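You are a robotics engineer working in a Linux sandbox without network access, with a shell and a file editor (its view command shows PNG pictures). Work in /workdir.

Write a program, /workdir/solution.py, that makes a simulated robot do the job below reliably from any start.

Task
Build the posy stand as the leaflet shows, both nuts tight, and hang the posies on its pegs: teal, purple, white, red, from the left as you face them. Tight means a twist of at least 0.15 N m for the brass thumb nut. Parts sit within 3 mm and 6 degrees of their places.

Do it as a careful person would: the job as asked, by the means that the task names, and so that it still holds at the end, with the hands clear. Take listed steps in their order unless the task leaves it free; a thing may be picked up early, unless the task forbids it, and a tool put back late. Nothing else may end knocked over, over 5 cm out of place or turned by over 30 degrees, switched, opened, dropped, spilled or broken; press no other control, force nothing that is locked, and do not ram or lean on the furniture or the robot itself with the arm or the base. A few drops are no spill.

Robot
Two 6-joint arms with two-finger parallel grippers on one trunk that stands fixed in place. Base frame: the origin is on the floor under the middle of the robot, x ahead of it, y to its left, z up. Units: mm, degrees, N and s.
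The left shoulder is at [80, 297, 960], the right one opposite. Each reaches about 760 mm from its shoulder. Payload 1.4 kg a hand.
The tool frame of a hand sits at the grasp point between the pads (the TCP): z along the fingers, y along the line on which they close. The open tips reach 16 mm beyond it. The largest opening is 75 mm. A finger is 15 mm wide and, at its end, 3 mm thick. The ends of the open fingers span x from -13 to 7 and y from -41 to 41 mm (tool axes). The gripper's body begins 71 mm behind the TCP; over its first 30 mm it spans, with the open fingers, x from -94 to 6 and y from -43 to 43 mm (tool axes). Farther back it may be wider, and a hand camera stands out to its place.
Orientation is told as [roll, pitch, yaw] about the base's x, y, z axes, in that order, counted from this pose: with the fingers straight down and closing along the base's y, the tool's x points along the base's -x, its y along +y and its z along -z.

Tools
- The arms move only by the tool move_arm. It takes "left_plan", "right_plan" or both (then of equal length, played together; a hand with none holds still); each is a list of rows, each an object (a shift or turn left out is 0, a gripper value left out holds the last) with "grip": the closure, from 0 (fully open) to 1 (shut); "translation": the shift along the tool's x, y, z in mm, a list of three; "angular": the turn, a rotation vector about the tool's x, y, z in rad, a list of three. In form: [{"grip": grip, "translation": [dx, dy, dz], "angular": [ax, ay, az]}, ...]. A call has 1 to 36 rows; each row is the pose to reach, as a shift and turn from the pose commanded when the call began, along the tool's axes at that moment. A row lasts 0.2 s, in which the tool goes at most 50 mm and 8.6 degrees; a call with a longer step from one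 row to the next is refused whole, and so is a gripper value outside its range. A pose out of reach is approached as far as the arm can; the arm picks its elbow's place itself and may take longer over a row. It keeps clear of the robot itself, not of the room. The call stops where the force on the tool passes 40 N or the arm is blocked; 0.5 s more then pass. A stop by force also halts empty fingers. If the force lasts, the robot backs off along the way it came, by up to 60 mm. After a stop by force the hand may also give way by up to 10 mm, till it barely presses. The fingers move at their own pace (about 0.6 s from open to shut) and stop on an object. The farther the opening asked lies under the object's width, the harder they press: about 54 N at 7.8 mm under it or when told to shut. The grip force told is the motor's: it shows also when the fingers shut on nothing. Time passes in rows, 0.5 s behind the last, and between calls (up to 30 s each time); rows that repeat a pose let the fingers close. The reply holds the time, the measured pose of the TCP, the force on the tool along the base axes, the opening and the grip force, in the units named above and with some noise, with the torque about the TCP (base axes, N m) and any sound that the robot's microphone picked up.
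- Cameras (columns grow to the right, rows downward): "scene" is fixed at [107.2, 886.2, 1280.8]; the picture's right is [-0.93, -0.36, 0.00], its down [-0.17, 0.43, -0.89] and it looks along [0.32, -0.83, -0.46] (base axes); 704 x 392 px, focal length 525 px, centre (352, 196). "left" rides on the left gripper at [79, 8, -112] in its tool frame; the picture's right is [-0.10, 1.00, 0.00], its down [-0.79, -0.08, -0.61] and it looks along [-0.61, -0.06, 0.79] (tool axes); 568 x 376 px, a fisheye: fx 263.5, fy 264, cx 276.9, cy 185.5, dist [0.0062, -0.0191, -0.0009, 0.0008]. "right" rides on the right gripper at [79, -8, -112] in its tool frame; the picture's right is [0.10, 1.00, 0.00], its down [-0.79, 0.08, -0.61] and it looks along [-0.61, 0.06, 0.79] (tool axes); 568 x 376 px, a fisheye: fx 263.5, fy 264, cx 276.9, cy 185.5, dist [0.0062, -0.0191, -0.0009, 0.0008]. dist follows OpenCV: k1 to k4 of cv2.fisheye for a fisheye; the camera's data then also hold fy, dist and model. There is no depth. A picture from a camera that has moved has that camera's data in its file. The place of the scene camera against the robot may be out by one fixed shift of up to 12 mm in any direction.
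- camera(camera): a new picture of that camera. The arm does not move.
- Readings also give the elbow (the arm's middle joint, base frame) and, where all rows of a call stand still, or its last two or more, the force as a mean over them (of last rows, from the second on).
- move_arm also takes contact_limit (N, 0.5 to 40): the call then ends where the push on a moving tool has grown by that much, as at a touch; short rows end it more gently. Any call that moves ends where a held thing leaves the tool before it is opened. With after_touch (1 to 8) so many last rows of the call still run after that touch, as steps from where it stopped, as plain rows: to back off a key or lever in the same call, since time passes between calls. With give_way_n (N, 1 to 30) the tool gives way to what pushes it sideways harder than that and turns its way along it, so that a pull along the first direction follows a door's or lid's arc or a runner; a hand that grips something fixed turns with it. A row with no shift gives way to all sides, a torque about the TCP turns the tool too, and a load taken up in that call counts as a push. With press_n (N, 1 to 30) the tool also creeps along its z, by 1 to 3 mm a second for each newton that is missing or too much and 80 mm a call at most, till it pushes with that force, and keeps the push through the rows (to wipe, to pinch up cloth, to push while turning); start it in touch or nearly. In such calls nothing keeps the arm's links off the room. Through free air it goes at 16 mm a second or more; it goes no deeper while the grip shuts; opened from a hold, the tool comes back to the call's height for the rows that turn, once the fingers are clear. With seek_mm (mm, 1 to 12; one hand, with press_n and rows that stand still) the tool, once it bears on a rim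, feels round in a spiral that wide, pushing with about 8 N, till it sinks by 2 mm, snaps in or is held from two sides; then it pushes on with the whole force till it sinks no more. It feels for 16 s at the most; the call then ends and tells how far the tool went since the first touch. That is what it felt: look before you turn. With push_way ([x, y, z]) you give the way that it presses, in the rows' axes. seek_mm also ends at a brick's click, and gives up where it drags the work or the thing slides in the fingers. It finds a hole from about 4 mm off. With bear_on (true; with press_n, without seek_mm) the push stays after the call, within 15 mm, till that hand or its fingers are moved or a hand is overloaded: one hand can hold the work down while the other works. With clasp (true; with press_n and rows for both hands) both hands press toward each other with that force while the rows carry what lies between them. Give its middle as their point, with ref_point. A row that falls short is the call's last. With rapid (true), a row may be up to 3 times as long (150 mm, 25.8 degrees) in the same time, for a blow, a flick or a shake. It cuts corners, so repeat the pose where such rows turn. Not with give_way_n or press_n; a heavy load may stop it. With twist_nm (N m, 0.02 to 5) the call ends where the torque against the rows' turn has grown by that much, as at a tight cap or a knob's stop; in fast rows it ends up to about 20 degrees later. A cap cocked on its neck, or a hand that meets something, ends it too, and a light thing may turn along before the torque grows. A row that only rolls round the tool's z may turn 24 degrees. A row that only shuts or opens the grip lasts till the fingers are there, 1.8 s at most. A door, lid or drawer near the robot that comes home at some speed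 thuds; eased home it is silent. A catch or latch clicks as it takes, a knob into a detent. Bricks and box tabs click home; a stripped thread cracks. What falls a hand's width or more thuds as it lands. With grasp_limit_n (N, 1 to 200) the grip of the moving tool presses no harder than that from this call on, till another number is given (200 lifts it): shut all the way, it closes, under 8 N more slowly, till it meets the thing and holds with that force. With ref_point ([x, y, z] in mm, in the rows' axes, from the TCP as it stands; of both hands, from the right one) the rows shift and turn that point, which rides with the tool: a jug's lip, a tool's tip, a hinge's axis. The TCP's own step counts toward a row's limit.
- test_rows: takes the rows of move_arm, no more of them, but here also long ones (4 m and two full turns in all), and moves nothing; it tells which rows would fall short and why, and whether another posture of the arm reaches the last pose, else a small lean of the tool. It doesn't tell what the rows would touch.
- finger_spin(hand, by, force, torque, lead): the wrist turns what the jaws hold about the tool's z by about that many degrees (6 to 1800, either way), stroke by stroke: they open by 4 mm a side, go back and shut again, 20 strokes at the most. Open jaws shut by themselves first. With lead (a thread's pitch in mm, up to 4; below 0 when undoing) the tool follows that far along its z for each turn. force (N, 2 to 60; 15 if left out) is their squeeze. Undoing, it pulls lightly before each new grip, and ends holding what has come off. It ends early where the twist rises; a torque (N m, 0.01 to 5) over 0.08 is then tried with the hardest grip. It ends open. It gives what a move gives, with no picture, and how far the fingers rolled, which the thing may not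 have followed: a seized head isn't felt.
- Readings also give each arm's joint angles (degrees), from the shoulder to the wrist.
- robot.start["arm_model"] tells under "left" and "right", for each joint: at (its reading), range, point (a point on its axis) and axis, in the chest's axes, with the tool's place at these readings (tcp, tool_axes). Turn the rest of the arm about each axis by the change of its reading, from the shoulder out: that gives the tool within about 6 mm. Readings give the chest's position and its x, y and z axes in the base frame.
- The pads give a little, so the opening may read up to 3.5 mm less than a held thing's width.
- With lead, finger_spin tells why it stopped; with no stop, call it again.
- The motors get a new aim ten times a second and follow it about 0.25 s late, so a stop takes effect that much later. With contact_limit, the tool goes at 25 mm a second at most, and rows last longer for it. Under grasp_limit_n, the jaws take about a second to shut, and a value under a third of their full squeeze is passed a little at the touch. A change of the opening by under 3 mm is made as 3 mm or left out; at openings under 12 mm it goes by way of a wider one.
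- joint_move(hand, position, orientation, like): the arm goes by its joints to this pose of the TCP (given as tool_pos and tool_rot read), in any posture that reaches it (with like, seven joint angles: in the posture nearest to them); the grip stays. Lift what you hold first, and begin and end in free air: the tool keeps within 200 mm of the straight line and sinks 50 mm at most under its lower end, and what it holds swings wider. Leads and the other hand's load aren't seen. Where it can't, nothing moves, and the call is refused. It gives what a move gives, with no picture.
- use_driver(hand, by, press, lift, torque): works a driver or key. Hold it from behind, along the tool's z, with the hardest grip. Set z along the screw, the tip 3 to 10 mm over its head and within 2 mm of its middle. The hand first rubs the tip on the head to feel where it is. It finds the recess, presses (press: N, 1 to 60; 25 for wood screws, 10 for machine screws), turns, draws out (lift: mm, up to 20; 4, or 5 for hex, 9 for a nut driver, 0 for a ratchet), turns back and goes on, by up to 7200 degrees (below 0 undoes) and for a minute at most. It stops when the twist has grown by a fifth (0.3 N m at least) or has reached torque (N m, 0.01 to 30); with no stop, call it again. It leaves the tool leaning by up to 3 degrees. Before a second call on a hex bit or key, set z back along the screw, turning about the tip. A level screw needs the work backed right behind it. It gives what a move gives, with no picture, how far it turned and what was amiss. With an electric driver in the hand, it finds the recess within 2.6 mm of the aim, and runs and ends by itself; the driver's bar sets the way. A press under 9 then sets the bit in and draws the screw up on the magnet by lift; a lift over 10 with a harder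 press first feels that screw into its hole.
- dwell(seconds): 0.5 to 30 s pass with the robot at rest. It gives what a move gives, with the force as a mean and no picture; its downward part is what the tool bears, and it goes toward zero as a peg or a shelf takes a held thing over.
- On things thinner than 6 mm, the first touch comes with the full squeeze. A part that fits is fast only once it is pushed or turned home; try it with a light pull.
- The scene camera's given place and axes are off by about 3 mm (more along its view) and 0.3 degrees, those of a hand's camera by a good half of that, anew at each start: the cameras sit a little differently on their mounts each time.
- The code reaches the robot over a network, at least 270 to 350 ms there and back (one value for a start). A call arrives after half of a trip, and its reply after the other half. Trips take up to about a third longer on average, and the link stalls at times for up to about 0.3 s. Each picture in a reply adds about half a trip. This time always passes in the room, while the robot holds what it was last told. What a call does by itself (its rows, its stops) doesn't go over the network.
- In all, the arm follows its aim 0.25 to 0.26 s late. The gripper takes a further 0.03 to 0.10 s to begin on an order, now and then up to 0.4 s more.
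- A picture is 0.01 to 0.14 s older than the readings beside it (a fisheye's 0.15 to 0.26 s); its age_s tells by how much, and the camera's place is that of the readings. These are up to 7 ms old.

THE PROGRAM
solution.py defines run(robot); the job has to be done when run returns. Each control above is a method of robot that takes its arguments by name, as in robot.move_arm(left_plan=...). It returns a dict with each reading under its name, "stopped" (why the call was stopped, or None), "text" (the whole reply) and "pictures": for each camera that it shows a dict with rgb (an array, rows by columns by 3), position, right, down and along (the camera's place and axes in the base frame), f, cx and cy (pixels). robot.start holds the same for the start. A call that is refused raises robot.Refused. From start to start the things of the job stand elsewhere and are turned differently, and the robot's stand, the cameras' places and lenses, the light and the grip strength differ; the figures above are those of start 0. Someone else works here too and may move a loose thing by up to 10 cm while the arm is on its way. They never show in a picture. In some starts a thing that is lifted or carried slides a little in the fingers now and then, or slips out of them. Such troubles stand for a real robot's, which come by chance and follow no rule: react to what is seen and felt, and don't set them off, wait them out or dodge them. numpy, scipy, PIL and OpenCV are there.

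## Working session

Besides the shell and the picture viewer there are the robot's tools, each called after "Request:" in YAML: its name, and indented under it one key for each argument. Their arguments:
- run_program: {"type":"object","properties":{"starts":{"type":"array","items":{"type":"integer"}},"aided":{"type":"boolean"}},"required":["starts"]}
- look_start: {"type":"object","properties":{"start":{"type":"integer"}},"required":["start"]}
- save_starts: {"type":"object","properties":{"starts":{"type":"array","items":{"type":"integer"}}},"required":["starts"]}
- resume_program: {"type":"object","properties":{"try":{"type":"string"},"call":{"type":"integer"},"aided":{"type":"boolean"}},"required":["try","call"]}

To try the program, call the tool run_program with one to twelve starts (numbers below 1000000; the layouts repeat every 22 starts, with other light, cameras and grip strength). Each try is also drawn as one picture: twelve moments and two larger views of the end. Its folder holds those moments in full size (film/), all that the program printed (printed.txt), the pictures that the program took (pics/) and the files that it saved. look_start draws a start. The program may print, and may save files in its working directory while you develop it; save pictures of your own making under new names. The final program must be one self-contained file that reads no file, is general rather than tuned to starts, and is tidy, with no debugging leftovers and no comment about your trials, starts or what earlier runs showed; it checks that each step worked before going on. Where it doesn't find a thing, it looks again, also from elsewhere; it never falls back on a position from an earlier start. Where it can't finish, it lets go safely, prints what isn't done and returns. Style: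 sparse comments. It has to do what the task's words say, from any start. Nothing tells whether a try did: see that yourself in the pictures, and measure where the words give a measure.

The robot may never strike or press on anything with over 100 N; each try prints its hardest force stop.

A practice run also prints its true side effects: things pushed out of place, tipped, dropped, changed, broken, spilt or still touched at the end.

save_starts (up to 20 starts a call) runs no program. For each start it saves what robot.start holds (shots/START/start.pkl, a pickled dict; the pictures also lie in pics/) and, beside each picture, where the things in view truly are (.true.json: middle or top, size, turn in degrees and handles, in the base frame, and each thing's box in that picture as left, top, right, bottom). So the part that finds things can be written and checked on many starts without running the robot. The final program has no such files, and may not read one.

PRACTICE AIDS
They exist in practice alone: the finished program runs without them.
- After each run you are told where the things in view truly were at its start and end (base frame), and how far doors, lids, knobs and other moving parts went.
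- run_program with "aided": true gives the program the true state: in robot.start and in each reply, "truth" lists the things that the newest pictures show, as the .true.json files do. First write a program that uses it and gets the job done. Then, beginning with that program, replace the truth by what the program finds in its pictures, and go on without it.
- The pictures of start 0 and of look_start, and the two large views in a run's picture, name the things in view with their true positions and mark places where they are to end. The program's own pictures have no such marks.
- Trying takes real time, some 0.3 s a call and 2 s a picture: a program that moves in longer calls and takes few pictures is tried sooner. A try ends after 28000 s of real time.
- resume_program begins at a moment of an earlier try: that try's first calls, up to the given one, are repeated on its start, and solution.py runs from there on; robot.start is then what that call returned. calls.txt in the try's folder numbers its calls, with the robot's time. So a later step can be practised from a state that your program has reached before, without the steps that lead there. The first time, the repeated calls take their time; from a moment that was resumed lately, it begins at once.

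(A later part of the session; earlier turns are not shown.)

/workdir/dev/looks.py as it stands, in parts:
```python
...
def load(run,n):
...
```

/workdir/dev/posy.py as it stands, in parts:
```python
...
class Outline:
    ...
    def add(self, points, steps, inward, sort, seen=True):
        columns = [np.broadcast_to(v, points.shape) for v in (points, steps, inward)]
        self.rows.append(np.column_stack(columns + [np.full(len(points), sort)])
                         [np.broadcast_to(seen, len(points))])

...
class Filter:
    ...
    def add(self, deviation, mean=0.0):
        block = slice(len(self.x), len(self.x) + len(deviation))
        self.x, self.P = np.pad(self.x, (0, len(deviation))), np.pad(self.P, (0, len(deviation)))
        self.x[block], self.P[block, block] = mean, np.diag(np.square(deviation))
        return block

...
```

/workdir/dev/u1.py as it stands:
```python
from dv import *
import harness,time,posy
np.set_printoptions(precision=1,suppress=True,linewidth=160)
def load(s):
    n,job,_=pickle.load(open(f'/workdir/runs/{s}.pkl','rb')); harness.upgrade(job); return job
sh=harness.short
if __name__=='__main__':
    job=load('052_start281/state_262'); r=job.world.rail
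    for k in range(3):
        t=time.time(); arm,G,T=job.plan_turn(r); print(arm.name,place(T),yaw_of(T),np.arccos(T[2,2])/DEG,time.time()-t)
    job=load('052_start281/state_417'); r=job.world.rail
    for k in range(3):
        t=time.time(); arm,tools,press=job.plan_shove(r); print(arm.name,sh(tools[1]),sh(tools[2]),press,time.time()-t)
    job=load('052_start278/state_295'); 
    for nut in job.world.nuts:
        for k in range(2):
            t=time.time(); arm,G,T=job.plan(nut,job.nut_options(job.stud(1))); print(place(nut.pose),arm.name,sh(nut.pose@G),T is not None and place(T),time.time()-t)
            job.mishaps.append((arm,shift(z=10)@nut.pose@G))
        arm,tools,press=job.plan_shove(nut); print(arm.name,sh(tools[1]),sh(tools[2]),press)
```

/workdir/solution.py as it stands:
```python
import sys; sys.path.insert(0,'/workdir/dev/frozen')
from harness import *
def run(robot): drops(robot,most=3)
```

```bash
cd /workdir/dev; export OMP_NUM_THREADS=1 OPENBLAS_NUM_THREADS=1; python3 build.py x; cp -r src src_071; cp ../solution.py final_071.py; wc ../solution.py; awk 'length>120' ../solution.py | wc -l; grep -n "open(\|pickle\|truth\|import \|print(" ../solution.py; grep -n "#" ../solution.py; python3 - <<'E'
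import ast,re
s=open('/workdir/solution.py').read(); t=ast.parse(s)
names=set()
for n in ast.walk(t):
    if isinstance(n,(ast.FunctionDef,ast.ClassDef)): names.add(n.name)
    if isinstance(n,ast.Name) and isinstance(n.ctx,ast.Store) and n.id.isupper(): names.add(n.id)
    if isinstance(n,ast.Attribute) and isinstance(n.ctx,ast.Store): names.add(n.attr)
    if isinstance(n,ast.alias): names.add(n.asname or n.name)
print('used once:',[n for n in names if len(re.findall(r'\b'+n+r'\b',s))<2])
E
sed -n 1,58p src/a_geometry.py
```

```text
  2255  13932 110831 ../solution.py
0
7:from contextlib import contextmanager, suppress
8:from copy import copy
9:from functools import lru_cache, partial
10:from itertools import product
11:from types import SimpleNamespace
13:import cv2
14:import numpy as np
15:from numpy.linalg import inv, norm
16:from scipy.spatial.transform import Rotation
2229:                print("Setback:", setback)
2251:        print("The stand is built and the posies hang on it.")
2253:        print("Stopped: %s. Not done: %s." % (reason, "; ".join(job.unfinished()) or "the final check"))
23:# Geometry
186:# Shapes
337:# What rises over the base: the posts, the rail with its pegs, the hanging posies.
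341:# A finger's sections: z, its back edge's x, its thickness.
345:# Balls round the rest of the arm: frame, centre, radius.
358:# Pictures
572:# Estimation
773:# Finding things afresh
910:        # Errors of the models and the lens limit what one picture can tell.
1031:# Motion
1100:        # The robot keeps clear of itself by its readings, not by where the hand truly is.
1102:        # The elbow and forearm stay high above everything but the other arm.
1316:# Picking and placing
1319:# Place, yaw and pitch of the holds on a posy's stem that keep the fingers off its leaves and its ring.
1407:        # The leaflet leans back behind the base.
1736:# The job
1984:            # Friction has kept the soft joints short by this lag.
2231:                # Whatever fell may have nudged a posy.
used once: []
"""Builds the posy stand and hangs the posies on it.

Edge models of the parts are fitted to the hand cameras' pictures. One Kalman filter holds the
parts' poses and the arms' calibration, and all moves are planned on that estimate.
Lengths are in mm; poses are 4x4 matrices, singly or in stacks.
"""
from contextlib import contextmanager, suppress
from copy import copy
from functools import lru_cache, partial
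from itertools import product
from types import SimpleNamespace

import cv2
import numpy as np
from numpy.linalg import inv, norm
from scipy.spatial.transform import Rotation

X, Y, Z = np.eye(3)
DEG = np.pi / 180
TABLE = 740.0


# Geometry

def unit(v):
    return v / np.maximum(norm(v, axis=-1, keepdims=True), 1e-12)


def pose(R=np.eye(3), p=(0, 0, 0)):
    T = np.tile(np.eye(4), np.broadcast_shapes(np.shape(R)[:-2], np.shape(p)[:-1]) + (1, 1))
    T[..., :3, :3], T[..., :3, 3] = R, p
    return T


def shift(x=0.0, y=0.0, z=0.0):
    return pose(p=np.stack(np.broadcast_arrays(x, y, z), -1))


def spin(axis, degrees):
    K, a = np.cross(np.eye(3), axis), np.asarray(degrees)[..., None, None] * DEG
    return pose(np.eye(3) + np.sin(a) * K + (1 - np.cos(a)) * (K @ K))


def about(point, axis, degrees):
    return pose(p=point) @ spin(axis, degrees) @ pose(p=-np.asarray(point))


def place(T):
    return T[..., :3, 3]


def carry(T, points):
    origin = place(T)[..., None, :] if np.ndim(points) > 1 else place(T)
    return np.asarray(points, float) @ np.swapaxes(T[..., :3, :3], -1, -2) + origin


def nudge(d):
    d = np.array(d, float)
```

Request:
run_program:
  starts: [358,359,360,361,362,363,364,365,366,367,368,369]

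```text
start 358: the program ran to its end; ended at 2581 s after 814 calls; force stops 0; side effects: none; picture: runs/071_start358/film.png
truly, at the start (base frame, mm): stand base middle [614.0, 98.0, 753.0], turned -98.0 degrees; square post middle [558.0, 304.0, 751.0], turned -87.0 degrees; square post middle [560.0, 367.0, 751.0], turned -98.0 degrees; peg rail middle [464.0, 97.0, 751.0], turned -91.0 degrees; teal posy middle [540.0, -235.0, 751.0], turned -87.0 degrees; purple posy middle [374.0, -197.0, 751.0], turned -82.0 degrees; white posy middle [380.0, -117.0, 751.0], turned -86.0 degrees; red posy middle [663.0, -139.0, 751.0], turned -63.0 degrees; brass thumb nut middle [350.0, 94.0, 747.0], turned 57.0 degrees; brass thumb nut middle [327.0, 181.0, 747.0], turned 91.0 degrees
truly, at the end (base frame, mm): stand base middle [474.0, 84.0, 753.0], turned -92.0 degrees; square post middle [469.0, -51.0, 861.0], turned -94.0 degrees; square post middle [478.0, 219.0, 861.0], turned -94.0 degrees; peg rail middle [456.0, 85.0, 952.0], turned -92.0 degrees; teal posy middle [449.0, 175.0, 894.0], turned -91.0 degrees; purple posy middle [446.0, 115.0, 894.0], turned -93.0 degrees; white posy middle [444.0, 55.0, 894.0], turned -91.0 degrees; red posy middle [445.0, -5.0, 893.0], turned -93.0 degrees; brass thumb nut middle [469.0, -51.0, 970.0], turned 17.0 degrees; brass thumb nut middle [478.0, 218.0, 970.0], turned 22.0 degrees; red berry cluster middle [572.0, 567.0, 766.0], turned 169.0 degrees
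Setback: the post slipped out
Setback: the rail slipped out
Setback: the teal slipped out
The stand is built and the posies hang on it.

start 359: the program ran to its end; ended at 2301 s after 727 calls; force stops 0; side effects: none; picture: runs/071_start359/film.png
truly, at the start (base frame, mm): stand base middle [648.0, 120.0, 753.0], turned 86.0 degrees; square post middle [512.0, 378.0, 751.0], turned -90.0 degrees; square post middle [686.0, 329.0, 751.0], turned -88.0 degrees; peg rail middle [405.0, 157.0, 751.0], turned -97.0 degrees; teal posy middle [493.0, -159.0, 751.0], turned -81.0 degrees; purple posy middle [301.0, -177.0, 751.0], turned -99.0 degrees; white posy middle [312.0, -58.0, 751.0], turned -103.0 degrees; red posy middle [499.0, -74.0, 751.0], turned -82.0 degrees; brass thumb nut middle [302.0, 16.0, 747.0], turned -65.0 degrees; brass thumb nut middle [237.0, 95.0, 747.0], turned 22.0 degrees
truly, at the end (base frame, mm): stand base middle [465.0, 83.0, 753.0], turned -77.0 degrees; square post middle [435.0, 214.0, 861.0], turned 100.0 degrees; square post middle [495.0, -49.0, 860.0], turned 101.0 degrees; peg rail middle [447.0, 79.0, 952.0], turned -77.0 degrees; teal posy middle [420.0, 165.0, 893.0], turned -78.0 degrees; purple posy middle [432.0, 106.0, 894.0], turned -78.0 degrees; white posy middle [445.0, 48.0, 893.0], turned -77.0 degrees; red posy middle [463.0, -10.0, 893.0], turned -78.0 degrees; brass thumb nut middle [495.0, -49.0, 970.0], turned -134.0 degrees; brass thumb nut middle [435.0, 214.0, 970.0], turned 69.0 degrees; red berry cluster middle [522.0, 617.0, 766.0], turned 169.0 degrees
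Setback: the post isn't where it was
The stand is built and the posies hang on it.

start 360: the program ran to its end; ended at 2349 s after 775 calls; force stops 0; side effects: none; picture: runs/071_start360/film.png
truly, at the start (base frame, mm): stand base middle [523.0, 57.0, 753.0], turned 91.0 degrees; square post middle [488.0, 256.0, 751.0], turned -88.0 degrees; square post middle [586.0, 349.0, 751.0], turned -65.0 degrees; peg rail middle [422.0, 34.0, 751.0], turned 91.0 degrees; teal posy middle [527.0, -263.0, 751.0], turned -110.0 degrees; purple posy middle [338.0, -256.0, 751.0], turned -82.0 degrees; white posy middle [304.0, -157.0, 751.0], turned -94.0 degrees; red posy middle [461.0, -170.0, 751.0], turned -84.0 degrees; brass thumb nut middle [303.0, 38.0, 747.0], turned 42.0 degrees; brass thumb nut middle [327.0, -30.0, 747.0], turned 37.0 degrees
truly, at the end (base frame, mm): stand base middle [452.0, 108.0, 753.0], turned -83.0 degrees; square post middle [435.0, 241.0, 861.0], turned 5.0 degrees; square post middle [469.0, -26.0, 861.0], turned 95.0 degrees; peg rail middle [435.0, 105.0, 952.0], turned -83.0 degrees; teal posy middle [413.0, 193.0, 894.0], turned -84.0 degrees; purple posy middle [422.0, 134.0, 894.0], turned -84.0 degrees; white posy middle [427.0, 74.0, 894.0], turned -82.0 degrees; red posy middle [438.0, 15.0, 893.0], turned -84.0 degrees; brass thumb nut middle [435.0, 241.0, 970.0], turned 71.0 degrees; brass thumb nut middle [469.0, -26.0, 970.0], turned -2.0 degrees; red berry cluster middle [522.0, 517.0, 766.0], turned 169.0 degrees; cream rose middle [522.0, 593.0, 766.0], turned 132.0 degrees; teal succulent middle [600.0, 517.0, 765.0], turned -117.0 degrees
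Setback: the post slipped out
The stand is built and the posies hang on it.

start 361: the program ran to its end; ended at 2246 s after 701 calls; force stops 0; side effects: none; picture: runs/071_start361/film.png
truly, at the start (base frame, mm): stand base middle [515.0, 105.0, 753.0], turned -98.0 degrees; square post middle [513.0, 319.0, 751.0], turned -85.0 degrees; square post middle [432.0, 405.0, 751.0], turned -80.0 degrees; peg rail middle [327.0, 142.0, 751.0], turned -80.0 degrees; teal posy middle [461.0, -209.0, 751.0], turned -97.0 degrees; purple posy middle [247.0, -214.0, 751.0], turned -102.0 degrees; white posy middle [293.0, -116.0, 751.0], turned -89.0 degrees; red posy middle [458.0, -113.0, 751.0], turned -88.0 degrees; brass thumb nut middle [230.0, 45.0, 747.0], turned 103.0 degrees; brass thumb nut middle [211.0, -45.0, 747.0], turned -104.0 degrees; red berry cluster middle [472.0, 567.0, 766.0], turned 169.0 degrees; posy stand leaflet middle [776.0, 207.0, 873.0], turned -98.0 degrees
truly, at the end (base frame, mm): stand base middle [477.0, 93.0, 753.0], turned -91.0 degrees; square post middle [478.0, 228.0, 860.0], turned -93.0 degrees; square post middle [476.0, -42.0, 860.0], turned 177.0 degrees; peg rail middle [459.0, 93.0, 952.0], turned -90.0 degrees; teal posy middle [456.0, 183.0, 892.0], turned -89.0 degrees; purple posy middle [448.0, 123.0, 894.0], turned -91.0 degrees; white posy middle [456.0, 63.0, 892.0], turned -90.0 degrees; red posy middle [449.0, 3.0, 894.0], turned -91.0 degrees; brass thumb nut middle [478.0, 228.0, 970.0], turned -161.0 degrees; brass thumb nut middle [476.0, -42.0, 970.0], turned 96.0 degrees; red berry cluster middle [472.0, 567.0, 766.0], turned 169.0 degrees; cream rose middle [472.0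, 643.0, 766.0], turned 132.0 degrees; teal succulent middle [550.0, 567.0, 765.0], turned -117.0 degrees; drilled board middle [550.0, 605.0, 749.0], turned -90.0 degrees; cream rose middle [550.0, 643.0, 766.0], turned -154.0 degrees
Setback: the rail isn't where it was
Setback: the rail slipped out
The stand is built and the posies hang on it.

start 362: the program ran to its end; ended at 2607 s after 852 calls; force stops 0; side effects: none; picture: runs/071_start362/film.png
truly, at the start (base frame, mm): stand base middle [660.0, 166.0, 753.0], turned 97.0 degrees; square post middle [576.0, 365.0, 751.0], turned -94.0 degrees; square post middle [578.0, 456.0, 751.0], turned -72.0 degrees; peg rail middle [509.0, 130.0, 751.0], turned -76.0 degrees; teal posy middle [552.0, -176.0, 751.0], turned -85.0 degrees; purple posy middle [350.0, -178.0, 751.0], turned -82.0 degrees; white posy middle [339.0, -66.0, 751.0], turned -122.0 degrees; red posy middle [530.0, -95.0, 751.0], turned -86.0 degrees; brass thumb nut middle [403.0, 142.0, 747.0], turned 149.0 degrees; brass thumb nut middle [400.0, 77.0, 747.0], turned -81.0 degrees
truly, at the end (base frame, mm): stand base middle [468.0, 67.0, 753.0], turned -89.0 degrees; square post middle [465.0, 201.0, 861.0], turned 89.0 degrees; square post middle [470.0, -68.0, 861.0], turned 89.0 degrees; peg rail middle [451.0, 66.0, 952.0], turned -89.0 degrees; teal posy middle [449.0, 156.0, 891.0], turned -89.0 degrees; purple posy middle [441.0, 96.0, 893.0], turned -90.0 degrees; white posy middle [442.0, 36.0, 894.0], turned -89.0 degrees; red posy middle [444.0, -24.0, 893.0], turned -88.0 degrees; brass thumb nut middle [465.0, 201.0, 970.0], turned 134.0 degrees; brass thumb nut middle [470.0, -68.0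, 970.0], turned 124.0 degrees; red berry cluster middle [572.0, 617.0, 766.0], turned 169.0 degrees
The stand is built and the posies hang on it.

start 363: the program ran to its end; ended at 2368 s after 732 calls; force stops 0; side effects: none; picture: runs/071_start363/film.png
truly, at the start (base frame, mm): stand base middle [531.0, 146.0, 753.0], turned -85.0 degrees; square post middle [598.0, 364.0, 751.0], turned -84.0 degrees; square post middle [566.0, 452.0, 751.0], turned -74.0 degrees; peg rail middle [394.0, 133.0, 751.0], turned -102.0 degrees; teal posy middle [507.0, -148.0, 751.0], turned -79.0 degrees; purple posy middle [335.0, -146.0, 751.0], turned -93.0 degrees; white posy middle [338.0, -70.0, 751.0], turned -88.0 degrees; red posy middle [504.0, -70.0, 751.0], turned -90.0 degrees; brass thumb nut middle [296.0, 72.0, 747.0], turned 119.0 degrees; brass thumb nut middle [285.0, 21.0, 747.0], turned -109.0 degrees; red berry cluster middle [522.0, 617.0, 766.0], turned 169.0 degrees; posy stand leaflet middle [749.0, 51.0, 873.0], turned -104.0 degrees
truly, at the end (base frame, mm): stand base middle [467.0, 85.0, 753.0], turned -85.0 degrees; square post middle [456.0, 219.0, 861.0], turned -88.0 degrees; square post middle [477.0, -49.0, 861.0], turned -178.0 degrees; peg rail middle [449.0, 83.0, 952.0], turned -85.0 degrees; teal posy middle [430.0, 172.0, 894.0], turned -86.0 degrees; purple posy middle [436.0, 112.0, 894.0], turned -85.0 degrees; white posy middle [441.0, 53.0, 894.0], turned -85.0 degrees; red posy middle [448.0, -7.0, 894.0], turned -86.0 degrees; brass thumb nut middle [456.0, 219.0, 970.0], turned 143.0 degrees; brass thumb nut middle [477.0, -49.0, 970.0], turned 138.0 degrees; red berry cluster middle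 [522.0, 617.0, 766.0], turned 169.0 degrees; cream rose middle [522.0, 693.0, 766.0], turned 132.0 degrees
The stand is built and the posies hang on it.

start 364: the program ran to its end; ended at 2763 s after 967 calls; force stops 0; side effects: none; picture: runs/071_start364/film.png
truly, at the start (base frame, mm): stand base middle [470.0, 95.0, 753.0], turned -99.0 degrees; square post middle [528.0, 312.0, 751.0], turned -93.0 degrees; square post middle [517.0, 411.0, 751.0], turned -71.0 degrees; peg rail middle [317.0, 127.0, 751.0], turned -82.0 degrees; teal posy middle [479.0, -207.0, 751.0], turned -105.0 degrees; purple posy middle [242.0, -205.0, 751.0], turned -74.0 degrees; white posy middle [299.0, -81.0, 751.0], turned -93.0 degrees; red posy middle [458.0, -115.0, 751.0], turned -92.0 degrees; brass thumb nut middle [236.0, 8.0, 747.0], turned -171.0 degrees; brass thumb nut middle [191.0, 56.0, 747.0], turned 111.0 degrees; red berry cluster middle [472.0, 567.0, 766.0], turned 169.0 degrees
truly, at the end (base frame, mm): stand base middle [454.0, 87.0, 753.0], turned -90.0 degrees; square post middle [453.0, 221.0, 861.0], turned -91.0 degrees; square post middle [455.0, -48.0, 861.0], turned -92.0 degrees; peg rail middle [437.0, 86.0, 952.0], turned -89.0 degrees; teal posy middle [426.0, 176.0, 894.0], turned -89.0 degrees; purple posy middle [432.0, 116.0, 893.0], turned -88.0 degrees; white posy middle [431.0, 56.0, 893.0], turned -89.0 degrees; red posy middle [428.0, -4.0, 894.0], turned -88.0 degrees; brass thumb nut middle [455.0, -48.0, 970.0], turned 108.0 degrees; brass thumb nut middle [453.0, 221.0, 970.0], turned 23.0 degrees; red berry cluster middle [472.0, 567.0, 766.0], turned 169.0 degrees; teal succulent middle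 [550.0, 567.0, 765.0], turned -117.0 degrees
Setback: the post slipped out
Setback: the rail slipped out
Setback: the rail won't go into its place
Setback: the teal slipped out
The stand is built and the posies hang on it.

start 365: the program ran to its end; ended at 2396 s after 764 calls; force stops 0; side effects: none; picture: runs/071_start365/film.png
truly, at the start (base frame, mm): stand base middle [578.0, 161.0, 753.0], turned -108.0 degrees; square post middle [563.0, 356.0, 751.0], turned -90.0 degrees; square post middle [533.0, 423.0, 751.0], turned -83.0 degrees; peg rail middle [386.0, 203.0, 751.0], turned -94.0 degrees; teal posy middle [511.0, -165.0, 751.0], turned -103.0 degrees; purple posy middle [304.0, -146.0, 751.0], turned -84.0 degrees; white posy middle [294.0, -32.0, 751.0], turned -105.0 degrees; red posy middle [526.0, -73.0, 751.0], turned -93.0 degrees; brass thumb nut middle [312.0, 308.0, 747.0], turned 10.0 degrees; brass thumb nut middle [266.0, 97.0, 747.0], turned 161.0 degrees; red berry cluster middle [522.0, 617.0, 766.0], turned 169.0 degrees
truly, at the end (base frame, mm): stand base middle [457.0, 71.0, 753.0], turned -89.0 degrees; square post middle [456.0, 206.0, 860.0], turned -92.0 degrees; square post middle [459.0, -63.0, 860.0], turned -91.0 degrees; peg rail middle [440.0, 72.0, 952.0], turned -89.0 degrees; teal posy middle [442.0, 162.0, 891.0], turned -91.0 degrees; purple posy middle [430.0, 102.0, 894.0], turned -88.0 degrees; white posy middle [436.0, 41.0, 893.0], turned -88.0 degrees; red posy middle [434.0, -18.0, 893.0], turned -88.0 degrees; brass thumb nut middle [456.0, 206.0, 970.0], turned 7.0 degrees; brass thumb nut middle [459.0, -63.0, 970.0], turned 38.0 degrees; red berry cluster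 middle [522.0, 617.0, 766.0], turned 169.0 degrees
Setback: the white isn't where it was
The stand is built and the posies hang on it.

start 366: the program ran to its end; ended at 2426 s after 793 calls; force stops 0; side effects: none; picture: runs/071_start366/film.png
truly, at the start (base frame, mm): stand base middle [544.0, 55.0, 753.0], turned 104.0 degrees; square post middle [511.0, 256.0, 751.0], turned -88.0 degrees; square post middle [552.0, 358.0, 751.0], turned -76.0 degrees; peg rail middle [381.0, 26.0, 751.0], turned -76.0 degrees; teal posy middle [496.0, -247.0, 751.0], turned -80.0 degrees; purple posy middle [241.0, -280.0, 751.0], turned -92.0 degrees; white posy middle [282.0, -190.0, 751.0], turned -87.0 degrees; red posy middle [454.0, -170.0, 751.0], turned -90.0 degrees; brass thumb nut middle [205.0, 136.0, 747.0], turned -51.0 degrees; brass thumb nut middle [208.0, -66.0, 747.0], turned -57.0 degrees
truly, at the end (base frame, mm): stand base middle [439.0, 47.0, 753.0], turned -94.0 degrees; square post middle [448.0, 182.0, 860.0], turned -7.0 degrees; square post middle [429.0, -87.0, 860.0], turned -6.0 degrees; peg rail middle [421.0, 48.0, 952.0], turned -94.0 degrees; teal posy middle [418.0, 139.0, 894.0], turned -92.0 degrees; purple posy middle [413.0, 79.0, 894.0], turned -94.0 degrees; white posy middle [413.0, 19.0, 893.0], turned -95.0 degrees; red posy middle [415.0, -41.0, 892.0], turned -98.0 degrees; brass thumb nut middle [448.0, 182.0, 970.0], turned -12.0 degrees; brass thumb nut middle [429.0, -87.0, 970.0], turned 64.0 degrees; red berry cluster middle [472.0, 517.0, 766.0], turned 169.0 degrees; cream rose middle [472.0, 593.0, 766.0], turned 132.0 degrees; teal succulent middle [550.0, 517.0, 765.0],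 turned -117.0 degrees; drilled board middle [550.0, 555.0, 749.0], turned -90.0 degrees; cream rose middle [550.0, 593.0, 766.0], turned -154.0 degrees
The stand is built and the posies hang on it.

start 367: the program ran to its end; ended at 2475 s after 792 calls; force stops 0; side effects: none; picture: runs/071_start367/film.png
truly, at the start (base frame, mm): stand base middle [554.0, 114.0, 753.0], turned 97.0 degrees; square post middle [519.0, 317.0, 751.0], turned -91.0 degrees; square post middle [594.0, 374.0, 751.0], turned -85.0 degrees; peg rail middle [434.0, 121.0, 751.0], turned -87.0 degrees; teal posy middle [524.0, -215.0, 751.0], turned -77.0 degrees; purple posy middle [302.0, -210.0, 751.0], turned -104.0 degrees; white posy middle [328.0, -111.0, 751.0], turned -105.0 degrees; red posy middle [552.0, -121.0, 751.0], turned -92.0 degrees; brass thumb nut middle [302.0, 39.0, 747.0], turned -51.0 degrees; brass thumb nut middle [226.0, -88.0, 747.0], turned 7.0 degrees
truly, at the end (base frame, mm): stand base middle [473.0, 96.0, 753.0], turned -77.0 degrees; square post middle [443.0, 227.0, 860.0], turned 100.0 degrees; square post middle [502.0, -36.0, 860.0], turned 100.0 degrees; peg rail middle [456.0, 92.0, 952.0], turned -77.0 degrees; teal posy middle [428.0, 178.0, 893.0], turned -70.0 degrees; purple posy middle [447.0, 120.0, 892.0], turned -77.0 degrees; white posy middle [454.0, 61.0, 893.0], turned -78.0 degrees; red posy middle [468.0, 2.0, 893.0], turned -78.0 degrees; brass thumb nut middle [443.0, 227.0, 970.0], turned -20.0 degrees; brass thumb nut middle [502.0, -36.0, 970.0], turned 102.0 degrees; red berry cluster middle [522.0, 567.0, 766.0], turned 169.0 degrees; teal succulent middle [600.0, 567.0, 765.0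], turned -117.0 degrees
Setback: the rail slipped out
Setback: the purple slipped out
The stand is built and the posies hang on it.

start 368: the program ran to its end; ended at 2316 s after 748 calls; force stops 0; side effects: none; picture: runs/071_start368/film.png
truly, at the start (base frame, mm): stand base middle [605.0, 49.0, 753.0], turned -86.0 degrees; square post middle [533.0, 255.0, 751.0], turned -90.0 degrees; square post middle [597.0, 346.0, 751.0], turned -80.0 degrees; peg rail middle [417.0, 49.0, 751.0], turned -97.0 degrees; teal posy middle [552.0, -255.0, 751.0], turned -107.0 degrees; purple posy middle [359.0, -269.0, 751.0], turned -76.0 degrees; white posy middle [356.0, -164.0, 751.0], turned -81.0 degrees; red posy middle [514.0, -167.0, 751.0], turned -90.0 degrees; brass thumb nut middle [329.0, 39.0, 747.0], turned -133.0 degrees; brass thumb nut middle [334.0, -10.0, 747.0], turned 83.0 degrees
truly, at the end (base frame, mm): stand base middle [475.0, 61.0, 753.0], turned -91.0 degrees; square post middle [473.0, -73.0, 860.0], turned -93.0 degrees; square post middle [476.0, 196.0, 860.0], turned -93.0 degrees; peg rail middle [457.0, 62.0, 952.0], turned -91.0 degrees; teal posy middle [448.0, 152.0, 894.0], turned -91.0 degrees; purple posy middle [461.0, 92.0, 891.0], turned -91.0 degrees; white posy middle [451.0, 32.0, 893.0], turned -91.0 degrees; red posy middle [446.0, -28.0, 894.0], turned -91.0 degrees; brass thumb nut middle [476.0, 196.0, 970.0], turned 150.0 degrees; brass thumb nut middle [473.0, -73.0, 970.0], turned 47.0 degrees; red berry cluster middle [572.0, 517.0, 766.0], turned 169.0 degrees; cream rose middle [572.0, 593.0, 766.0], turned 132.0 degrees
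Setback: the post slipped out
The stand is built and the posies hang on it.

start 369: the program ran to its end; ended at 2527 s after 855 calls; force stops 0; side effects: none; picture: runs/071_start369/film.png
truly, at the start (base frame, mm): stand base middle [667.0, 61.0, 753.0], turned 86.0 degrees; square post middle [578.0, 270.0, 751.0], turned -86.0 degrees; square post middle [620.0, 362.0, 751.0], turned -98.0 degrees; peg rail middle [540.0, 32.0, 751.0], turned -94.0 degrees; teal posy middle [546.0, -245.0, 751.0], turned -86.0 degrees; purple posy middle [360.0, -237.0, 751.0], turned -87.0 degrees; white posy middle [336.0, -115.0, 751.0], turned -83.0 degrees; red posy middle [564.0, -168.0, 751.0], turned -87.0 degrees; brass thumb nut middle [404.0, 175.0, 747.0], turned -145.0 degrees; brass thumb nut middle [363.0, 31.0, 747.0], turned 77.0 degrees
truly, at the end (base frame, mm): stand base middle [472.0, 83.0, 753.0], turned -77.0 degrees; square post middle [442.0, 215.0, 860.0], turned 101.0 degrees; square post middle [503.0, -48.0, 860.0], turned 101.0 degrees; peg rail middle [456.0, 80.0, 952.0], turned -77.0 degrees; teal posy middle [424.0, 164.0, 894.0], turned -76.0 degrees; purple posy middle [439.0, 106.0, 894.0], turned -78.0 degrees; white posy middle [459.0, 49.0, 893.0], turned -76.0 degrees; red posy middle [467.0, -10.0, 894.0], turned -77.0 degrees; brass thumb nut middle [442.0, 214.0, 970.0], turned -69.0 degrees; brass thumb nut middle [503.0, -48.0, 970.0], turned 79.0 degrees; red berry cluster middle [572.0, 517.0, 766.0], turned 169.0 degrees; cream rose middle [572.0, 593.0, 766.0], turned 132.0 degrees
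The stand is built and the posies hang on it.
```

View /workdir/runs/071_start367/film.png

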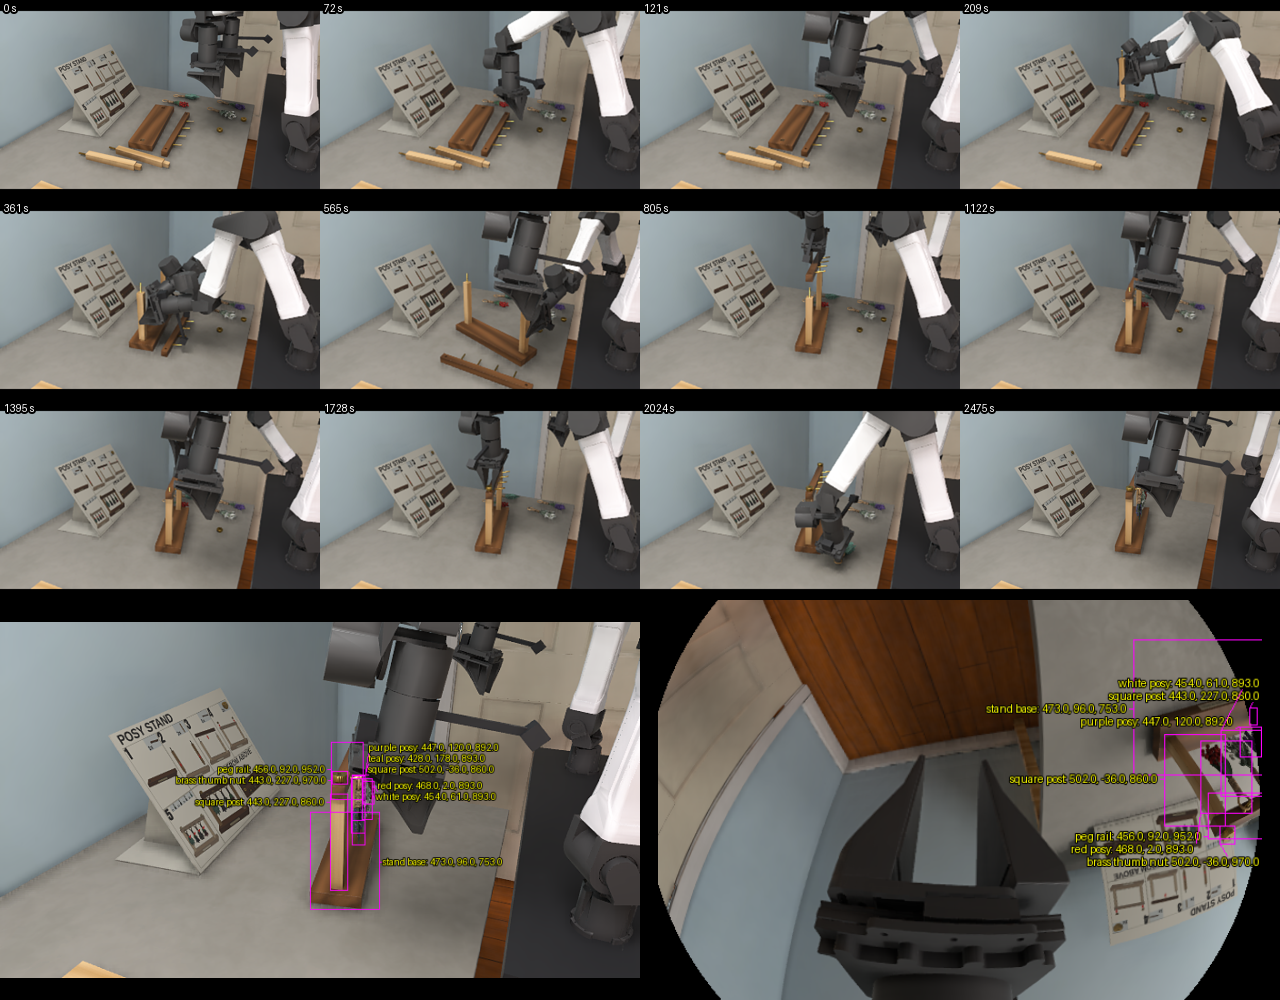

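```bash
cd /workdir/runs; ls 071_start367 071_start367/film; tail -3 071_start367/printed.txt; ls 071_start367/pics | tail -5; cat /workdir/dev/off.py | head -40; sed -n '/^RING/,/^FRAME/p' /workdir/solution.py | head -80; grep -n "PEG_ROOT\|PEG_TIP\|RING_RADIUS" /workdir/solution.py | head
```

```text
071_start367:
calls.txt
film
film.png
pics
printed.txt
solution.py

071_start367/film:
00_0s.png
01_72s.png
02_121s.png
03_209s.png
04_361s.png
05_565s.png
06_805s.png
07_1122s.png
08_1395s.png
09_1728s.png
10_2024s.png
11_2475s.png
Setback: the rail slipped out
Setback: the purple slipped out
The stand is built and the posies hang on it.
848_left.png
851_left.json
851_left.png
855_left.json
855_left.png
"""replay the pictures of an unaided try on a world from a logged try of the same start"""
from u1 import *
import glob,sys
def picture(f):
    j=json.load(open(f[:-4]+'.json')); j['rgb']=cv2.imread(f)[:,:,::-1].copy(); return j
def setup(job,f):
    w=job.world; arm=w.left if 'left' in f else w.right; pic=picture(f)
    T=camera_pose(pic)@inv(arm.camera.local); arm.follow(T,True); arm.opening=0
    o=w.other(arm); o.q=o.chain.solve(hand_pose((270,390*o.side,1010),20*o.side,-10))[0]
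    return arm,pic
RING, RING_RADIUS, RING_WIRE = 53.6, 12.3, 1.9
COLOURS = ("teal", "purple", "white", "red")


class Outline:
    """Points on a part's edges as seen from an eye, with their tangent and inward directions."""

    def __init__(self, eye):
        self.eye, self.rows, self.blocks = eye, [], []

    def add(self, points, steps, inward, sort, seen=True):
        columns = [np.broadcast_to(v, points.shape) for v in (points, steps, inward)]
        self.rows.append(np.column_stack(columns + [np.full(len(points), sort)])
                         [np.broadcast_to(seen, len(points))])

    def line(self, p, q, inward, sort, count):
        pad = min(0.25, 3 / norm(q - p))
        self.add(p + np.outer(np.linspace(pad, 1 - pad, count), q - p), (q - p) / count, inward, sort)

    def block(self, bounds, counts, open_end=None):
        self.blocks.append(bounds)
        for a, i, j in product(range(3), (0, 1), (0, 1)):
            b, c = (a + 1) % 3, (a + 2) % 3
            p = bounds[0].copy()
            p[b], p[c] = bounds[i, b], bounds[j, c]
            q = p.copy()
            q[a] = bounds[1, a]
            faces = np.eye(3)[[b, c]] * [[2 * i - 1], [2 * j - 1]]
            facing = faces @ unit(self.eye - (p + q) / 2)
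            if facing.max() > 0 and not 0 < facing.min() < 0.12 and not p[0] == q[0] == open_end:
                self.line(p, q, -faces.sum(0), CREASE if facing.min() > 0 else RIM, counts[a])

    def circle(self, count):
        a = np.arange(count) * 2 * np.pi / count
        out = np.c_[np.cos(a), np.sin(a), 0 * a]
        return out, np.cross(Z, out) * 2 * np.pi / count

    def bore(self, centre, radius, way=1):
        out, steps = self.circle(8)
        self.add(centre + radius * out, radius * steps, -out, HOLE, way * unit(self.eye - centre)[2] > 0.3)

    def drum_end(self, radius, z, way, count, backdrop=None):
        """The circle at the end of an upright drum that faces this way."""
        out, steps = self.circle(count)
        points, front, facing = radius * out + z * Z, out @ self.eye > radius, way * unit(self.eye - z * Z)[2]
        rim = front != (facing > 0)
        if backdrop is not None:
            rim &= ~crosses(points, 2 * points - self.eye, backdrop)
        self.add(points, radius * steps, -out if facing > 0 else -way * Z, RIM, rim)
        self.add(points, radius * steps, -out, CREASE, front & (0.15 < facing < 0.9))

    def rod(self, p, q, radius, count, tip=True):
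        along = unit(q - p)
        side = unit(np.cross(along, self.eye - p))
        for s in (-1, 1):
            self.line(p + s * radius * side, q + s * radius * side, -s * side, RIM, count)
        if tip:
            facing = along @ unit(self.eye - q)
            far = unit(np.cross(side, along)) * -np.sign(facing * (np.cross(side, along) @ (self.eye - q)))
            self.add((q + 0.7 * radius * far)[None], 2 * radius * side, -along, RIM, abs(facing) < 0.8)

    def result(self):
        rows = np.vstack(self.rows)
        for bounds in self.blocks:
            rows = rows[~crosses(rows[:, :3], self.eye, bounds, -0.3)]
        return rows[:, :3], rows[:, 3:6], rows[:, 6:9], rows[:, 9].astype(int)


def draw_base(o):
    o.block(BASE.solids[0], (30, 10, 3))
    square = 7.3 * np.array([[-1, -1, 0], [1, -1, 0], [1, 1, 0], [-1, 1, 0]])
    for x, i in product((-SPAN, SPAN), range(4)):
        centre, p, q = np.array([x, 0, BASE_TOP]), square[i - 1], square[i]
        if o.eye[2] > BASE_TOP + 0.15 * norm(o.eye - centre):
            o.line(centre + p, centre + q, -p - q, HOLE, 3)


def draw_post(o):
    o.block(POST.solids[0], (22, 5, 5))
    o.block(POST.solids[1], (4, 3, 3), open_end=TENON)
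192:PEG_ROOT, PEG_TIP = np.array([0, -11, 11.0]), np.array([0, -44, 17.6])
193:RING, RING_RADIUS, RING_WIRE = 53.6, 12.3, 1.9
282:        o.rod(PEG_ROOT + x * X, PEG_TIP + x * X, 2.0, 4)
301:    points = RING * X + RING_RADIUS * out
304:        o.add(points + s * RING_WIRE * side, RING_RADIUS * steps, -s * side, RIM, out[:, 0] > -0.7)
788:        core = (box_distance(p, box((12, -4), (40, 4))) < 0) | (np.abs(ring - RING_RADIUS) < 2)
1751:    on_peg = peg * X + (PEG_ROOT + PEG_TIP) / 2 + out * unit(PEG_TIP - PEG_ROOT)
1752:    ring = on_peg + (rise - RING_RADIUS + RING_WIRE + 2) * Z
```

```bash
cd /workdir/dev; export OMP_NUM_THREADS=1 OPENBLAS_NUM_THREADS=1; cat > fin.py <<'E'
import sys,glob,json,cv2,numpy as np
run=sys.argv[1]; tiles=[]
for d in sorted(glob.glob(f'/workdir/runs/{run}_start*')):
    fs=sorted(glob.glob(d+'/pics/*_*t.png'),key=lambda f:int(f.split('/')[-1].split('_')[0]))[-6:]
    def score(f):
        j=json.load(open(f[:-4]+'.json')); v=np.array([445,70,900.])-j['position']; n=np.linalg.norm(v)
        return v@j['along']/n+v[0]/n
    f=max(fs,key=score); im=cv2.imread(f)[:300,40:530]; im=cv2.resize(im,None,fx=1.05,fy=1.05)
    cv2.putText(im,d[-3:],(5,22),0,0.8,(0,255,255),2); tiles.append(im)
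while len(tiles)%3: tiles.append(tiles[0]*0)
cv2.imwrite('/workdir/view/a.png',np.vstack([np.hstack(tiles[i:i+3]) for i in range(0,len(tiles),3)]))
E
python3 fin.py 071; python3 - <<'E'
import numpy as np
# base, posts, rail, posies (x,y,z,yaw), from the reply
D={358:[(474,84,-92),[(469,-51,861,-94),(478,219,861,-94)],(456,85,952,-92),[(449,175,894,-91),(446,115,894,-93),(444,55,894,-91),(445,-5,893,-93)]],
359:[(465,83,-77),[(435,214,861,100),(495,-49,860,101)],(447,79,952,-77),[(420,165,893,-78),(432,106,894,-78),(445,48,893,-77),(463,-10,893,-78)]],
360:[(452,108,-83),[(435,241,861,5),(469,-26,861,95)],(435,105,952,-83),[(413,193,894,-84),(422,134,894,-84),(427,74,894,-82),(438,15,893,-84)]],
361:[(477,93,-91),[(478,228,860,-93),(476,-42,860,177)],(459,93,952,-90),[(456,183,892,-89),(448,123,894,-91),(456,63,892,-90),(449,3,894,-91)]],
362:[(468,67,-89),[(465,201,861,89),(470,-68,861,89)],(451,66,952,-89),[(449,156,891,-89),(441,96,893,-90),(442,36,894,-89),(444,-24,893,-88)]],
363:[(467,85,-85),[(456,219,861,-88),(477,-49,861,-178)],(449,83,952,-85),[(430,172,894,-86),(436,112,894,-85),(441,53,894,-85),(448,-7,894,-86)]],
364:[(454,87,-90),[(453,221,861,-91),(455,-48,861,-92)],(437,86,952,-89),[(426,176,894,-89),(432,116,893,-88),(431,56,893,-89),(428,-4,894,-88)]],
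365:[(457,71,-89),[(456,206,860,-92),(459,-63,860,-91)],(440,72,952,-89),[(442,162,891,-91),(430,102,894,-88),(436,41,893,-88),(434,-18,893,-88)]],
366:[(439,47,-94),[(448,182,860,-7),(429,-87,860,-6)],(421,48,952,-94),[(418,139,894,-92),(413,79,894,-94),(413,19,893,-95),(415,-41,892,-98)]],
367:[(473,96,-77),[(443,227,860,100),(502,-36,860,100)],(456,92,952,-77),[(428,178,893,-70),(447,120,892,-77),(454,61,893,-78),(468,2,893,-78)]],
368:[(475,61,-91),[(473,-73,860,-93),(476,196,860,-93)],(457,62,952,-91),[(448,152,894,-91),(461,92,891,-91),(451,32,893,-91),(446,-28,894,-91)]],
369:[(472,83,-77),[(442,215,860,101),(503,-48,860,101)],(456,80,952,-77),[(424,164,894,-76),(439,106,894,-78),(459,49,893,-76),(467,-10,894,-77)]]}
for k,(b,posts,rail,ps) in D.items():
    a=np.radians(b[2]); R=np.array([[np.cos(a),np.sin(a)],[-np.sin(a),np.cos(a)]]); L=lambda p:R@(np.array(p[:2])-b[:2])
    print(k,'posts',[(round(float(np.hypot(abs(L(p)[0])-135,L(p)[1])),1),(p[3]-b[2]+45)%90-45) for p in posts],'rail',L(rail).round(1),rail[3]-b[2],'posies',[(int(round(L(p)[0])),int(round(L(p)[1])),p[3]-rail[3]) for p in ps])
E
```

```text
358 posts [(0.3, -2), (0.7, -2)] rail [ -0.4 -18. ] 0 posies [(-90, -28, 1), (-30, -29, -1), (30, -29, 1), (90, -26, -1)]
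359 posts [(0.7, -3), (0.6, -2)] rail [ -0.2 -18.4] 0 posies [(-90, -25, -1), (-30, -27, -1), (30, -27, 0), (90, -23, -1)]
360 posts [(1.1, -2), (0.5, -2)] rail [  0.9 -17.2] 0 posies [(-89, -28, -1), (-29, -27, -1), (31, -29, 1), (91, -25, -1)]
361 posts [(1.4, -2), (1.4, -2)] rail [  0.3 -18. ] 1 posies [(-90, -23, 1), (-29, -30, -1), (30, -20, 0), (90, -26, -1)]
362 posts [(1.2, -2), (0.4, -2)] rail [  0.7 -17. ] 0 posies [(-89, -17, 0), (-29, -26, -1), (31, -27, 0), (91, -26, 1)]
363 posts [(0.9, -3), (1.8, -3)] rail [  0.4 -18.1] 0 posies [(-90, -29, -1), (-30, -29, 0), (30, -29, 0), (90, -27, -1)]
364 posts [(1.4, -1), (1.0, -2)] rail [  1. -17.] 1 posies [(-89, -28, 0), (-29, -22, 1), (31, -23, 0), (91, -26, 1)]
365 posts [(1.4, -3), (1.0, -2)] rail [ -1.3 -17. ] 0 posies [(-91, -13, -2), (-31, -26, 1), (30, -22, 1), (89, -25, 1)]
366 posts [(0.5, -3), (0.9, -2)] rail [  0.3 -18. ] 0 posies [(-90, -27, 2), (-30, -28, 0), (30, -24, -1), (89, -18, -4)]
367 posts [(0.7, -3), (1.4, -3)] rail [  0.1 -17.5] 0 posies [(-90, -25, 7), (-29, -20, 0), (30, -26, -1), (90, -26, -1)]
368 posts [(1.0, -2), (1.4, -2)] rail [ -0.7 -18. ] 0 posies [(-91, -29, 0), (-31, -15, 0), (29, -23, 0), (89, -27, 0)]
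369 posts [(0.6, -2), (0.8, -2)] rail [ -0.7 -16.3] 0 posies [(-90, -29, 1), (-30, -27, -1), (30, -20, 1), (89, -26, 0)]
```

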